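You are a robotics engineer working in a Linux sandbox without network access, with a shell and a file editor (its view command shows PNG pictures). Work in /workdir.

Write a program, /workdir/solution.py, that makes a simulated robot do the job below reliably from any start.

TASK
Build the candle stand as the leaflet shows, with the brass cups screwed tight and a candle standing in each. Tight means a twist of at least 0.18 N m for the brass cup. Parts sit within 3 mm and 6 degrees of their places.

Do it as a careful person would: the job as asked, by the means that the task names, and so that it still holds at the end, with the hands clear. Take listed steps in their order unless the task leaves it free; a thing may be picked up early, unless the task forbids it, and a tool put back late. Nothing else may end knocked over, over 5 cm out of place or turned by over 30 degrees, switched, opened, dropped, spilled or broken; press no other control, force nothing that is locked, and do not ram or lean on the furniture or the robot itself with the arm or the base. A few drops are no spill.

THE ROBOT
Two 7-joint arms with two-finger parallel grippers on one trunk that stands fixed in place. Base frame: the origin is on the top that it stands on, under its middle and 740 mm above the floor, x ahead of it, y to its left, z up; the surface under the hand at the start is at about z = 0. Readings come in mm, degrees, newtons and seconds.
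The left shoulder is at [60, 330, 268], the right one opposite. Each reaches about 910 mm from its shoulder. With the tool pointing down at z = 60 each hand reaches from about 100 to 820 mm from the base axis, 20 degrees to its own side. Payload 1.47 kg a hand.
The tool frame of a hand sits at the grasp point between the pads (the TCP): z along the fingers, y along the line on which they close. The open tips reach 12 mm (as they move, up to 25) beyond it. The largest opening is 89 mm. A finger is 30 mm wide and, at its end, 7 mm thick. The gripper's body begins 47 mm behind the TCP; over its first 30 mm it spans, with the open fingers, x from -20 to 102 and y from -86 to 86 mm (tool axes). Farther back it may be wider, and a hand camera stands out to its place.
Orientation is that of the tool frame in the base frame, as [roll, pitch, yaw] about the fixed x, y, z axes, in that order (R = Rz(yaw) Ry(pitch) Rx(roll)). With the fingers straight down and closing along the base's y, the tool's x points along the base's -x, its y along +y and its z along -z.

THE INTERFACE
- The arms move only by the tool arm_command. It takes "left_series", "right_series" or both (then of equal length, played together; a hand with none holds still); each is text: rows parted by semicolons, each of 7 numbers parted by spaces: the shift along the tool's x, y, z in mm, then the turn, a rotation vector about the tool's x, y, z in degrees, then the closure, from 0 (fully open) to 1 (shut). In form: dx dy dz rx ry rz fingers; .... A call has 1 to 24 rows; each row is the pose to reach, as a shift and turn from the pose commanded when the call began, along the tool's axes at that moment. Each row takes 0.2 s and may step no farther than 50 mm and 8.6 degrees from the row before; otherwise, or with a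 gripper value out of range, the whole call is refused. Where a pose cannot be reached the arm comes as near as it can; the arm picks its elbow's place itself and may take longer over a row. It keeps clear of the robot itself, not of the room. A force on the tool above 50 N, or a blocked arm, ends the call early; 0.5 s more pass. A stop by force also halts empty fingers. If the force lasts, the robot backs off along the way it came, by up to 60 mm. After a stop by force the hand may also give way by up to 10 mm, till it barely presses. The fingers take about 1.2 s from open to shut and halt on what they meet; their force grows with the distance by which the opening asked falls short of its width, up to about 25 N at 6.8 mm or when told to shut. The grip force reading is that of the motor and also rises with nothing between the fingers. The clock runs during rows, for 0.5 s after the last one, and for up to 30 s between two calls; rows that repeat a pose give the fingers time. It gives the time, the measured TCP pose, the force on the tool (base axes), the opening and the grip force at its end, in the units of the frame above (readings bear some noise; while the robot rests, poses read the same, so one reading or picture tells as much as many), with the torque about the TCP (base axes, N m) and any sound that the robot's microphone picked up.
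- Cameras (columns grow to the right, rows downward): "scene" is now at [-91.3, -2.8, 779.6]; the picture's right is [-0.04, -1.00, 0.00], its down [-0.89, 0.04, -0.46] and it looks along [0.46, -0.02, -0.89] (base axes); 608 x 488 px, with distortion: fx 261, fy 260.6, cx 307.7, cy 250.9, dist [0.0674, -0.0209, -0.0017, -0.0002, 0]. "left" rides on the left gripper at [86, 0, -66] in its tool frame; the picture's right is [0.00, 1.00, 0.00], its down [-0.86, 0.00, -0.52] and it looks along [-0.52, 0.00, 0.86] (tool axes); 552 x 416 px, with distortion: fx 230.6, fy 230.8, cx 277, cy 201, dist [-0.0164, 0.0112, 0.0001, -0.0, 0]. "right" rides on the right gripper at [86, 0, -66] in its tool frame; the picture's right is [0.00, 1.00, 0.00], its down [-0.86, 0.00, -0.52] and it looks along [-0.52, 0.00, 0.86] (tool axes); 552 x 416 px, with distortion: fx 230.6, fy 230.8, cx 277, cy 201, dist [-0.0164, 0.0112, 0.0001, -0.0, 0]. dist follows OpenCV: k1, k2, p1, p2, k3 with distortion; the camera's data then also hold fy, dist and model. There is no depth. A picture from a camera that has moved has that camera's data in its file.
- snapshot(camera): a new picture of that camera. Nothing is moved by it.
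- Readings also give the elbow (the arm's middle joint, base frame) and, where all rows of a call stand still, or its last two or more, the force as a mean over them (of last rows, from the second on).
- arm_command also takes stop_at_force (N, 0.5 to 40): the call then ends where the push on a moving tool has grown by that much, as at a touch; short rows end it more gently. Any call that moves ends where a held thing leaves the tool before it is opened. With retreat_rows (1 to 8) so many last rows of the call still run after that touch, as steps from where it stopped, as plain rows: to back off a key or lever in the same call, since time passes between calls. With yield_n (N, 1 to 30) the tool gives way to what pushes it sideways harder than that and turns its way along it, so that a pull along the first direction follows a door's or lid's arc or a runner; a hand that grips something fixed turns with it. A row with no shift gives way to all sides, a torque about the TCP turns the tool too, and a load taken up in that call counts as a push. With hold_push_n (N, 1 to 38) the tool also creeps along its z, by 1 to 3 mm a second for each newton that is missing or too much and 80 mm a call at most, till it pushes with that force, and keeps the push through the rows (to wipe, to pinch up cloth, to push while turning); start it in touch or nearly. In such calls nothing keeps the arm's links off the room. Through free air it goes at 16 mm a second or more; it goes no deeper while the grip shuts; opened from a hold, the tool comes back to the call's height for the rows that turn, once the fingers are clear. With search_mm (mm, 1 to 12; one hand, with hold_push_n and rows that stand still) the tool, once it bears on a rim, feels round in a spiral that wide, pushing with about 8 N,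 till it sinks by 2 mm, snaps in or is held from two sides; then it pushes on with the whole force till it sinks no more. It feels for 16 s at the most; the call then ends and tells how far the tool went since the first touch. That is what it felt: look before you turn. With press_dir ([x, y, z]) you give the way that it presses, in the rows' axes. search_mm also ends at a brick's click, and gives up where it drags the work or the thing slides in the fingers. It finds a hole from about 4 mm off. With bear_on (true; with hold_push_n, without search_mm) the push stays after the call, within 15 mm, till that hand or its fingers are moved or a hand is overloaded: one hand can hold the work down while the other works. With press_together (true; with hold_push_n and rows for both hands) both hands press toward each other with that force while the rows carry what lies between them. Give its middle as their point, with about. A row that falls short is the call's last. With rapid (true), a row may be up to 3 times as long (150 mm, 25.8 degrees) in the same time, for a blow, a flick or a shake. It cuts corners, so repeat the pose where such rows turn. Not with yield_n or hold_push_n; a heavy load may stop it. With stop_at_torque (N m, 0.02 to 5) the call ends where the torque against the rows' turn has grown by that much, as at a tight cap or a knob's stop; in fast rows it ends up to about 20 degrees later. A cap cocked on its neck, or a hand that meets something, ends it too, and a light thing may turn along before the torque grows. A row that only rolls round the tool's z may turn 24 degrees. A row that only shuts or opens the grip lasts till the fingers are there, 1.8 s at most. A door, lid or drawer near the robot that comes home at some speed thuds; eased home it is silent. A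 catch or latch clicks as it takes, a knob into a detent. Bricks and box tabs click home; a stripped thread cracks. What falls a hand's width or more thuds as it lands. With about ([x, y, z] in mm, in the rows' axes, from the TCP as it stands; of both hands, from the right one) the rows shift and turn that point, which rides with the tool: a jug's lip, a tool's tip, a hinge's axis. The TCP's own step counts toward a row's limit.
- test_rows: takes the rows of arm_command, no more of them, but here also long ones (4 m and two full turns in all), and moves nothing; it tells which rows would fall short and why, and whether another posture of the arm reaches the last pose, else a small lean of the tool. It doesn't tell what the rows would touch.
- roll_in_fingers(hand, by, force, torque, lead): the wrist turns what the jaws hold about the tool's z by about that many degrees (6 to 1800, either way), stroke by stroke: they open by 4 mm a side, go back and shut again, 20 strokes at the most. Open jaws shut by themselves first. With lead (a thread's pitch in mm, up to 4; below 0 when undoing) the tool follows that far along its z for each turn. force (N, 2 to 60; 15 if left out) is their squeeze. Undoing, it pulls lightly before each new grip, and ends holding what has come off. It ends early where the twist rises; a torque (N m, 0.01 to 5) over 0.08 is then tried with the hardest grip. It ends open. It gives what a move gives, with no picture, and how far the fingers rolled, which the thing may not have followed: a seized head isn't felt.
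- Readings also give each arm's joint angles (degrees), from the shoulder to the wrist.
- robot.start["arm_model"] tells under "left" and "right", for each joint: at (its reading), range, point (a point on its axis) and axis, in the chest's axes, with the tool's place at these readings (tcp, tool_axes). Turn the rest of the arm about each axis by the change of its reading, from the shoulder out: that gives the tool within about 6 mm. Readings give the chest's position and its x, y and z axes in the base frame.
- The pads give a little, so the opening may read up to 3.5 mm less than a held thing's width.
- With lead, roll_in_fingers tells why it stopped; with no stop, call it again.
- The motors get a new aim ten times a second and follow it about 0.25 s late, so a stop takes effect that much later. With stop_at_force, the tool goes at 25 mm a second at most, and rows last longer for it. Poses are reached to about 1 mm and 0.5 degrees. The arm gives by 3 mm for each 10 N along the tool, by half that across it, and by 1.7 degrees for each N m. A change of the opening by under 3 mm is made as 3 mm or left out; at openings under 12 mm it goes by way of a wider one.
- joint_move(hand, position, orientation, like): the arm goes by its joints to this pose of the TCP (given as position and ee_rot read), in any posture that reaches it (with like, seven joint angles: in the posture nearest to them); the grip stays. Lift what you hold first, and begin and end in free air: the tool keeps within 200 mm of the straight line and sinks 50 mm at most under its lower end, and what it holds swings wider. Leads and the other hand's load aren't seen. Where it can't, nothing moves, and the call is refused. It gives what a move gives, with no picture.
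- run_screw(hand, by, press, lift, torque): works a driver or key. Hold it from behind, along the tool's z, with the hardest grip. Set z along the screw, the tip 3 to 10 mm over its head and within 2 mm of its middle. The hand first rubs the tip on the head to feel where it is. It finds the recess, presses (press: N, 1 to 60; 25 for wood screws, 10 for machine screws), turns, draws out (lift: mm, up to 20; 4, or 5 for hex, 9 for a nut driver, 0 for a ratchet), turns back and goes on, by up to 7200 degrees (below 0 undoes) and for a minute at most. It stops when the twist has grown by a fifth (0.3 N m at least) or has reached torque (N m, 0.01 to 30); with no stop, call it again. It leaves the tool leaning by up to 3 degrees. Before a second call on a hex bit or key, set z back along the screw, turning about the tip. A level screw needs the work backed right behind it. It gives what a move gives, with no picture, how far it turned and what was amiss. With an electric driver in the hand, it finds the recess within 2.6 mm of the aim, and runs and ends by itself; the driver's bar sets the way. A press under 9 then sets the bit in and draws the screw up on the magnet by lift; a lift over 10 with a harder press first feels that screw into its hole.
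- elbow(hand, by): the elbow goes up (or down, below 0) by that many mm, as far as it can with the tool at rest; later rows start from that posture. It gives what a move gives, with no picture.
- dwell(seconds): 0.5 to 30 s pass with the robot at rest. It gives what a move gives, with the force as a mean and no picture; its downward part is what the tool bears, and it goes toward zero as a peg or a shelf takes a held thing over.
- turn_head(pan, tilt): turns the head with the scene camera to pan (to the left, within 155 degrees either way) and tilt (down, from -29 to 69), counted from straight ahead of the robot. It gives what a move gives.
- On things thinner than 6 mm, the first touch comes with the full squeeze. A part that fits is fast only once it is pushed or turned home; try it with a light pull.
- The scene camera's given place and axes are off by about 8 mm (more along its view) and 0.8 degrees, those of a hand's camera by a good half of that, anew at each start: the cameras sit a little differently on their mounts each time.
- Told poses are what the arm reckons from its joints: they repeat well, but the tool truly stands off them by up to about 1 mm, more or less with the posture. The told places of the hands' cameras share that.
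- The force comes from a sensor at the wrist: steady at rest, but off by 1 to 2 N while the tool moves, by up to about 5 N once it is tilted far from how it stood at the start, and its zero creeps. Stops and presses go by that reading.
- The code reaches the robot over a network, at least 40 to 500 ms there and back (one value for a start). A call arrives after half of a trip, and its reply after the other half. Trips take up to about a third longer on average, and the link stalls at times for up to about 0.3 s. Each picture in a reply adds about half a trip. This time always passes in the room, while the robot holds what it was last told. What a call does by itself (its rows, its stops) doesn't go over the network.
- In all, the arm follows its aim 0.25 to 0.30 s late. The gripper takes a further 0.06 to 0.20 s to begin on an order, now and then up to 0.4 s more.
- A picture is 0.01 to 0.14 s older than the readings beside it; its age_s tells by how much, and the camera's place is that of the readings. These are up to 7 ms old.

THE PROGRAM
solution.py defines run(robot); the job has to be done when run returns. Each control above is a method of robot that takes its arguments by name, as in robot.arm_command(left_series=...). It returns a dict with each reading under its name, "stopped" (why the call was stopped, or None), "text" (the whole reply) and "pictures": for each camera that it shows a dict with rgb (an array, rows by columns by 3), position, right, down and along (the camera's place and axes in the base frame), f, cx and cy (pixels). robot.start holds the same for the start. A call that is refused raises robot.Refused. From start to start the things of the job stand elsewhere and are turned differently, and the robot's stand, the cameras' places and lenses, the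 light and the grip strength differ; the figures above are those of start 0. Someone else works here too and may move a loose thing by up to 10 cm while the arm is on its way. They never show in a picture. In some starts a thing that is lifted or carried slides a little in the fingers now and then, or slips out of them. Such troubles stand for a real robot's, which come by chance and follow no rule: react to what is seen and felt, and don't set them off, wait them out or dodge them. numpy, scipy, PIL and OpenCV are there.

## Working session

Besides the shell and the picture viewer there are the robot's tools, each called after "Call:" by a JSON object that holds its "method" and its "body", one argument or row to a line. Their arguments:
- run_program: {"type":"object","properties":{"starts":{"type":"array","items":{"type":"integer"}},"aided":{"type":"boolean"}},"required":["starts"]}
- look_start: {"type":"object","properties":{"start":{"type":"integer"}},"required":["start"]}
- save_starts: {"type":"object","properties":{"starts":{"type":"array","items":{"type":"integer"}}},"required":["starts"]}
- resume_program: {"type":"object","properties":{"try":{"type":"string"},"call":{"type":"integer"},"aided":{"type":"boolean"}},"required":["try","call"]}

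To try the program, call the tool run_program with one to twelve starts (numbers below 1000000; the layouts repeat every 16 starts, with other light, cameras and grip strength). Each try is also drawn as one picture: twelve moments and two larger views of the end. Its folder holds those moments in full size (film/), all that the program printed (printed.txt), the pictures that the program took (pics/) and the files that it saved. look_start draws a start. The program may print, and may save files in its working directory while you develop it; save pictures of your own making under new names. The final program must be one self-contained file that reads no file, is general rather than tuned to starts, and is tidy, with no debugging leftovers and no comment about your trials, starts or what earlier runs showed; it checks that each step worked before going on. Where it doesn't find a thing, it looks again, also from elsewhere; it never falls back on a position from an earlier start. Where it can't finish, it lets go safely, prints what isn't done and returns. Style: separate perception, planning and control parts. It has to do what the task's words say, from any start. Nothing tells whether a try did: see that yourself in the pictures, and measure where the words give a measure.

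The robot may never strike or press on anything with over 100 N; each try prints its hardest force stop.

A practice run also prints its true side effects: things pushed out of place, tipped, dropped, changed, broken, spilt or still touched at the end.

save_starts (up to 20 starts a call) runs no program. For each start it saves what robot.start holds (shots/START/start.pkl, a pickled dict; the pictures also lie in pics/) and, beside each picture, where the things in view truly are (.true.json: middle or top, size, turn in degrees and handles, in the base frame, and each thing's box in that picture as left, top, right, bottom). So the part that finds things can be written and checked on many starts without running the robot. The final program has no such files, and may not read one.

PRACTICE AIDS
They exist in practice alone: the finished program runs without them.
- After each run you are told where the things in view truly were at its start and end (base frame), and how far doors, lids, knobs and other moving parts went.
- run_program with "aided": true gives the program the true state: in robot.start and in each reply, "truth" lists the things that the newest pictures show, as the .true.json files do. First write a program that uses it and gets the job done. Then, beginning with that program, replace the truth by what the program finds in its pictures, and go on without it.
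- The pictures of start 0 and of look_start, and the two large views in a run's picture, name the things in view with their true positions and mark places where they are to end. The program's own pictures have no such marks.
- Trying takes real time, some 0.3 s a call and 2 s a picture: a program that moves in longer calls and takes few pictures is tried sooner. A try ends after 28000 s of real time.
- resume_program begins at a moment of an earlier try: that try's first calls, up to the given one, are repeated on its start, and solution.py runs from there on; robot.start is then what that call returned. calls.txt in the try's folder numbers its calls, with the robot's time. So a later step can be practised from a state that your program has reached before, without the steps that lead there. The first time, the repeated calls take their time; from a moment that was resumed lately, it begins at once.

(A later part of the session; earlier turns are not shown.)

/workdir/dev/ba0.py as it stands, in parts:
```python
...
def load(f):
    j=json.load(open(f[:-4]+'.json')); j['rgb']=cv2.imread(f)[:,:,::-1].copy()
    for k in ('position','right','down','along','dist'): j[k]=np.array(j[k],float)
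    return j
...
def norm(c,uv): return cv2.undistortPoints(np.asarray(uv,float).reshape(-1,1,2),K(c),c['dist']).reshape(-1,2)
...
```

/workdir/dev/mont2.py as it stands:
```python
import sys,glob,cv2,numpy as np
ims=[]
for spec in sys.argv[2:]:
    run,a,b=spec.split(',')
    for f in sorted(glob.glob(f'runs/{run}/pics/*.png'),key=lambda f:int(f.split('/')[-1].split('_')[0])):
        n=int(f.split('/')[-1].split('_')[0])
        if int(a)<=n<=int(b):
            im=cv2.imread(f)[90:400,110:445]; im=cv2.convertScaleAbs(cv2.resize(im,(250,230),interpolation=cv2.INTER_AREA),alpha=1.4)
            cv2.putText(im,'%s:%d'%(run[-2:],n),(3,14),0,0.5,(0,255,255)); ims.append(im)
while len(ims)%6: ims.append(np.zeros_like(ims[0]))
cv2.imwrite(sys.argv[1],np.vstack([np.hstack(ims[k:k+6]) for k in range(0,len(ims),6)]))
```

```bash
cd /workdir && python3 - <<'E'
import glob,json,subprocess,numpy as np
def tool(j):
    p,r,d,a=[np.array(j[k],float) for k in ('position','right','down','along')]
    x=-0.856*d-0.517*a; z=-0.517*d+0.856*a
    return p-86*x+66*z
specs=[]
for s in range(296,308):
    run=f'034_start{s}'
    fs=sorted([f for f in glob.glob(f'runs/{run}/pics/*.json') if 'scene' not in f],key=lambda f:int(f.split('/')[-1].split('_')[0]))
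    T=[tool(json.load(open(f))) for f in fs]
    mid=T[-2][:2]
    outer=next(t[:2] for t in T[::-1] if 88<np.linalg.norm(t[:2]-mid)<112 and t[2]>150)
    d=outer-mid
    specs.append('%s,%.0f,%.0f,%.0f'%(run,*mid,np.degrees(np.arctan2(d[1],d[0]))))
print(specs)
print(subprocess.run(['python3','dev/trace.py',*specs],capture_output=True,text=True).stdout)
E
```

```text
['034_start296,253,-72,90', '034_start297,183,-23,90', '034_start298,226,25,93', '034_start299,326,-167,78', '034_start300,267,48,70', '034_start301,236,-39,88', '034_start302,230,-32,89', '034_start303,317,-28,89', '034_start304,308,34,89', '034_start305,182,14,84', '034_start306,303,-73,90', '034_start307,304,-110,171']
034_start296 16r(400,-229)x1 19l(470,69)x1 22l(330,110)x1 24l(470,329)x1 27l(400,230)x3 38l(327,189)x2 49lR0x4 71r(182,124)x2 82rR2x4 100l(473,90)x2 111lR1x4 126l(419,-63)x2 136lR0x4 156r(481,-496)x2 166rR2x4 186l(148,-46)x3 195l(116,-110)x2 204lR1x4 220r(203,-420)x2 230rR1x4 245l(172,268)x2 254lR1x4 270l(380,48)x2 280lR0x4 330r(415,-137)x2 340rR2x4 394r(500,-205)x2 403rR1x4 448r(457,-304)x2 457rR0x4 471r(458,-364)x2 480rR2x4 493r(458,-423)x2 503rR1x4

034_start297 17r(400,-229)x1 21l(472,71)x1 23l(331,110)x1 26l(471,329)x1 28l(400,230)x3 40rR1x2 58l(326,-20)x2 69lR0x4 88l(308,312)x2 96l(366,234)x2 107lR2x4 124l(45,229)x2 134lR1x5 160l(339,-228)x2 170lR0x4 186r(172,-421)x2 197rR2x4 216r(237,-449)x2 226rR1x4 241r(594,-307)x3 263r(342,-23)x2 272rR1x4 288l(197,290)x2 297lR1x7 329r(471,-69)x1 331r(331,-110)x1 333r(471,-330)x1 335r(400,-231)x3 343l(471,71)x1 345l(331,110)x1 347l(471,330)x1 349l(401,230)x3 359l(441,41)x2 369lR0x4 417r(443,-172)x2 426rR2x4 467r(485,-52)x2 477rR1x4 523r(454,-272)x2 532rR0x4 545r(455,-394)x2 555rR2x4 568r(456,-333)x2 578rR1x4

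034_start298 17r(401,-230)x1 21l(470,71)x1 23l(330,109)x1 26l(470,329)x1 28l(400,230)x3 40lR1x2 57l(429,16)x2 69lR0x4 87l(497,220)x2 98lR2x4 114l(267,346)x2 124lR1x4 142l(403,-93)x2 152lR0x4 169r(428,-322)x2 179rR2x4 196r(302,-378)x2 206rR1x4 223r(153,-174)x2 232rR1x4 252l(93,209)x2 262lR1x4 276l(488,15)x2 285lR0x4 327r(520,-96)x2 337rR2x4 381l(508,149)x2 391lR1x4 442r(507,-253)x2 452rR0x4 465r(508,-373)x2 475rR2x4 488r(508,-313)x2 497rR1x4

034_start299 17l(400,230)x1 21r(471,-71)x1 23r(330,-111)x1 26r(470,-330)x1 28r(399,-231)x3 40r(457,36)x2 52rR0x4 73l(429,202)x2 84lR2x4 102l(83,119)x2 113lR1x4 130r(475,-90)x2 140rR0x4 156r(418,-371)x2 166rR2x4 181r(161,31)x2 191rR1x4 209r(185,-343)x3 230r(262,68)x2 241rR1x4 261r(132,-132)x2 271rR1x4 285r(405,109)x2 294rR0x4 338r(525,-167)x2 348rR2x4 399l(545,56)x2 408lR1x4 458r(507,-254)x2 467rR0x4 481r(507,-374)x2 490rR2x4 504r(507,-313)x2 514rR1x4

034_start300 16r(399,-230)x1 19l(470,71)x1 22l(331,110)x1 24l(471,331)x1 27l(400,231)x3 38l(423,328)x2 49lR0x4 67l(407,212)x2 78lR2x4 97l(152,251)x2 108lR1x4 128r(405,-221)x2 138rR0x4 156r(499,-101)x2 166rR2x4 187r(267,-304)x2 197rR1x4 212l(90,-53)x2 222lR1x4 239l(233,415)x2 249lR1x4 265l(473,164)x2 275lR0x4 321l(421,-64)x2 330lR2x4 377l(491,8)x2 387lR1x4 427r(510,-197)x2 437rR0x4 450r(511,-255)x2 460rR2x4 473r(511,-316)x2 483rR1x4

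034_start301 17r(400,-230)x1 21l(471,70)x1 23l(330,110)x1 26l(471,330)x1 28l(400,230)x3 40rR1x2 58l(496,6)x2 70lR0x4 88l(339,354)x2 99lR2x4 115l(256,255)x2 125lR1x4 140l(379,-46)x2 151lR0x4 170r(360,-339)x2 180rR2x4 195r(58,86)x2 205rR1x4 219r(298,-424)x2 229rR1x4 243r(229,-400)x2 253rR1x4 271l(452,-132)x2 281lR0x4 322l(534,70)x2 331lR2x4 377r(542,-108)x2 387rR1x4 426r(509,-254)x2 435rR0x4 449r(511,-375)x2 458rR2x4 472r(510,-314)x2 481rR1x4

034_start302 16r(400,-228)x1 19l(470,72)x1 22l(331,110)x1 24l(471,331)x1 26l(400,230)x3 38r(165,-30)x1 50rR1x1 56l(400,308)x2 67lR0x4 84l(534,122)x2 95lR2x4 111l(88,118)x2 121lR1x4 136l(335,70)x2 146lR0x4 163r(355,-126)x2 173rR2x4 188r(327,172)x2 198rR1x4 212r(433,-348)x2 222rR1x4 236r(310,-18)x2 246rR1x4 261l(494,-2)x2 270lR0x4 323r(398,-46)x2 332rR2x4 373r(535,-69)x2 382rR1x4 423r(509,-257)x2 433rR0x4 446r(509,-380)x2 456rR2x4 469r(509,-319)x2 479rR1x4

034_start303 16r(400,-230)x1 19l(471,71)x1 22lR2x1 24l(470,329)x1 27l(400,231)x3 38r(513,-101)x2 49rR0x4 70l(368,317)x2 81lR2x4 98l(153,220)x2 108lR1x4 126l(131,-88)x2 136lR0x4 159r(561,-421)x2 169rR2x4 184r(313,194)x2 194rR1x4 208r(475,-192)x2 218rR1x4 232r(222,-341)x2 242rR1x5 266r(445,-57)x2 276rR0x4 316l(496,49)x2 325lR2x4 368l(397,10)x2 377lR1x4 419r(507,-255)x2 429rR0x4 442r(507,-374)x2 452rR2x4 465r(507,-318)x2 475rR1x4

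034_start304 17r(401,-229)x1 21l(470,70)x1 23lR2x1 26l(470,329)x1 28l(400,230)x3 40l(441,206)x2 52lR0x4 76l(163,-64)x2 87lR2x4 106l(375,377)x2 117lR1x4 134r(448,-123)x2 144rR0x4 162r(377,-365)x2 172rR2x4 187r(279,242)x2 196l(345,226)x3 210lR1x5 235l(129,88)x2 245lR1x4 261r(201,-230)x4 278rR1x5 305l(422,138)x2 315lR0x4 362l(485,95)x2 372lR2x4 422l(512,184)x2 432lR1x4 477r(510,-197)x2 486rR0x4 500r(510,-318)x2 509rR2x3 523r(510,-257)x2 532rR1x4

034_start305 17r(400,-230)x1 20l(471,69)x1 23l(331,110)x1 25l(471,331)x1 28l(401,231)x3 39l(131,15)x1 51lR1x1 56l(337,-113)x2 67lR0x4 84l(352,239)x2 94lR2x4 113l(-22,101)x2 124lR1x4 142l(269,-94)x2 152lR0x4 168r(432,-129)x2 179rR2x4 194r(249,-317)x3 206r(249,-401)x2 216rR1x4 234r(393,-271)x2 243rR1x4 259l(228,362)x2 268lR1x4 282l(433,-28)x2 292lR0x4 337r(376,79)x2 346rR2x4 390l(420,191)x2 399lR1x4 448r(458,-255)x2 457rR0x4 470r(457,-375)x2 480rR2x4 493r(458,-314)x2 503rR1x4

034_start306 16l(400,230)x1 19r(472,-72)x1 22r(332,-111)x1 24r(472,-331)x1 26r(401,-233)x3 38l(374,189)x2 49lR0x4 68l(394,73)x2 79lR2x4 97r(247,160)x2 107rR1x4 125r(353,-411)x2 135rR0x4 152r(540,-95)x2 162rR2x4 179l(192,-62)x2 189lR1x4 204r(98,-235)x2 214rR1x4 230l(302,304)x2 240lR1x4 256l(433,-59)x2 266lR0x4 323r(509,65)x2 332rR2x4 372r(506,-259)x2 381rR1x4 424r(508,-306)x2 434rR0x4 447r(508,-424)x2 457rR2x4 471r(508,-365)x2 481rR1x4

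034_start307 17l(400,230)x1 21r(470,-71)x1 23rR1x1 26r(470,-329)x1 28r(400,-231)x3 40r(350,187)x2 52rR0x4 74l(376,292)x2 85lR2x4 103r(102,45)x2 114rR1x4 131r(418,-402)x2 142rR0x4 157r(303,-369)x2 168rR2x4 184r(198,47)x2 194rR1x4 208r(473,-203)x2 218rR1x4 232r(205,-362)x4 251rR1x4 272l(488,116)x2 282lR0x4 328r(378,-211)x2 338rR2x4 391l(508,-84)x2 400lR1x4 444r(506,-254)x2 454rR0x4 467r(506,-372)x2 477rR2x4 490r(507,-313)x2 499rR1x4
```

```bash
cd /workdir && python3 dev/mont2.py dev/v1.png 034_start297,88,100 034_start297,288,330 034_start296,186,203 034_start305,194,215 && python3 dev/mont2.py dev/v2.png 034_start304,187,209 034_start304,261,277 034_start304,509,522 034_start307,232,250 034_start299,209,240
```

```text
(no output)
```

View /workdir/dev/v1.png

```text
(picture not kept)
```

View /workdir/dev/v2.png

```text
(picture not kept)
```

```bash
cd /workdir && for d in runs/034_* runs/035_*; do cmp -s solution.py $d/solution.py || echo "differs: $d"; done; echo compared; python3 -m py_compile solution.py && echo compiles; grep -nE "open\(|imread|imwrite|np\.load|np\.save|pickle|truth" solution.py || echo "no file access, no truth"; grep -L "The candle stand is built" runs/034_*/printed.txt runs/035_*/printed.txt; cat runs/034_*/printed.txt runs/035_*/printed.txt | grep -oE "[0-9]\.[0-9]+ N m" | sort | sed -n '1p;$p'; cat runs/034_*/printed.txt runs/035_*/printed.txt | grep -c tightened
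```

```text
compared
compiles
no file access, no truth
0.24 N m
0.37 N m
72
```

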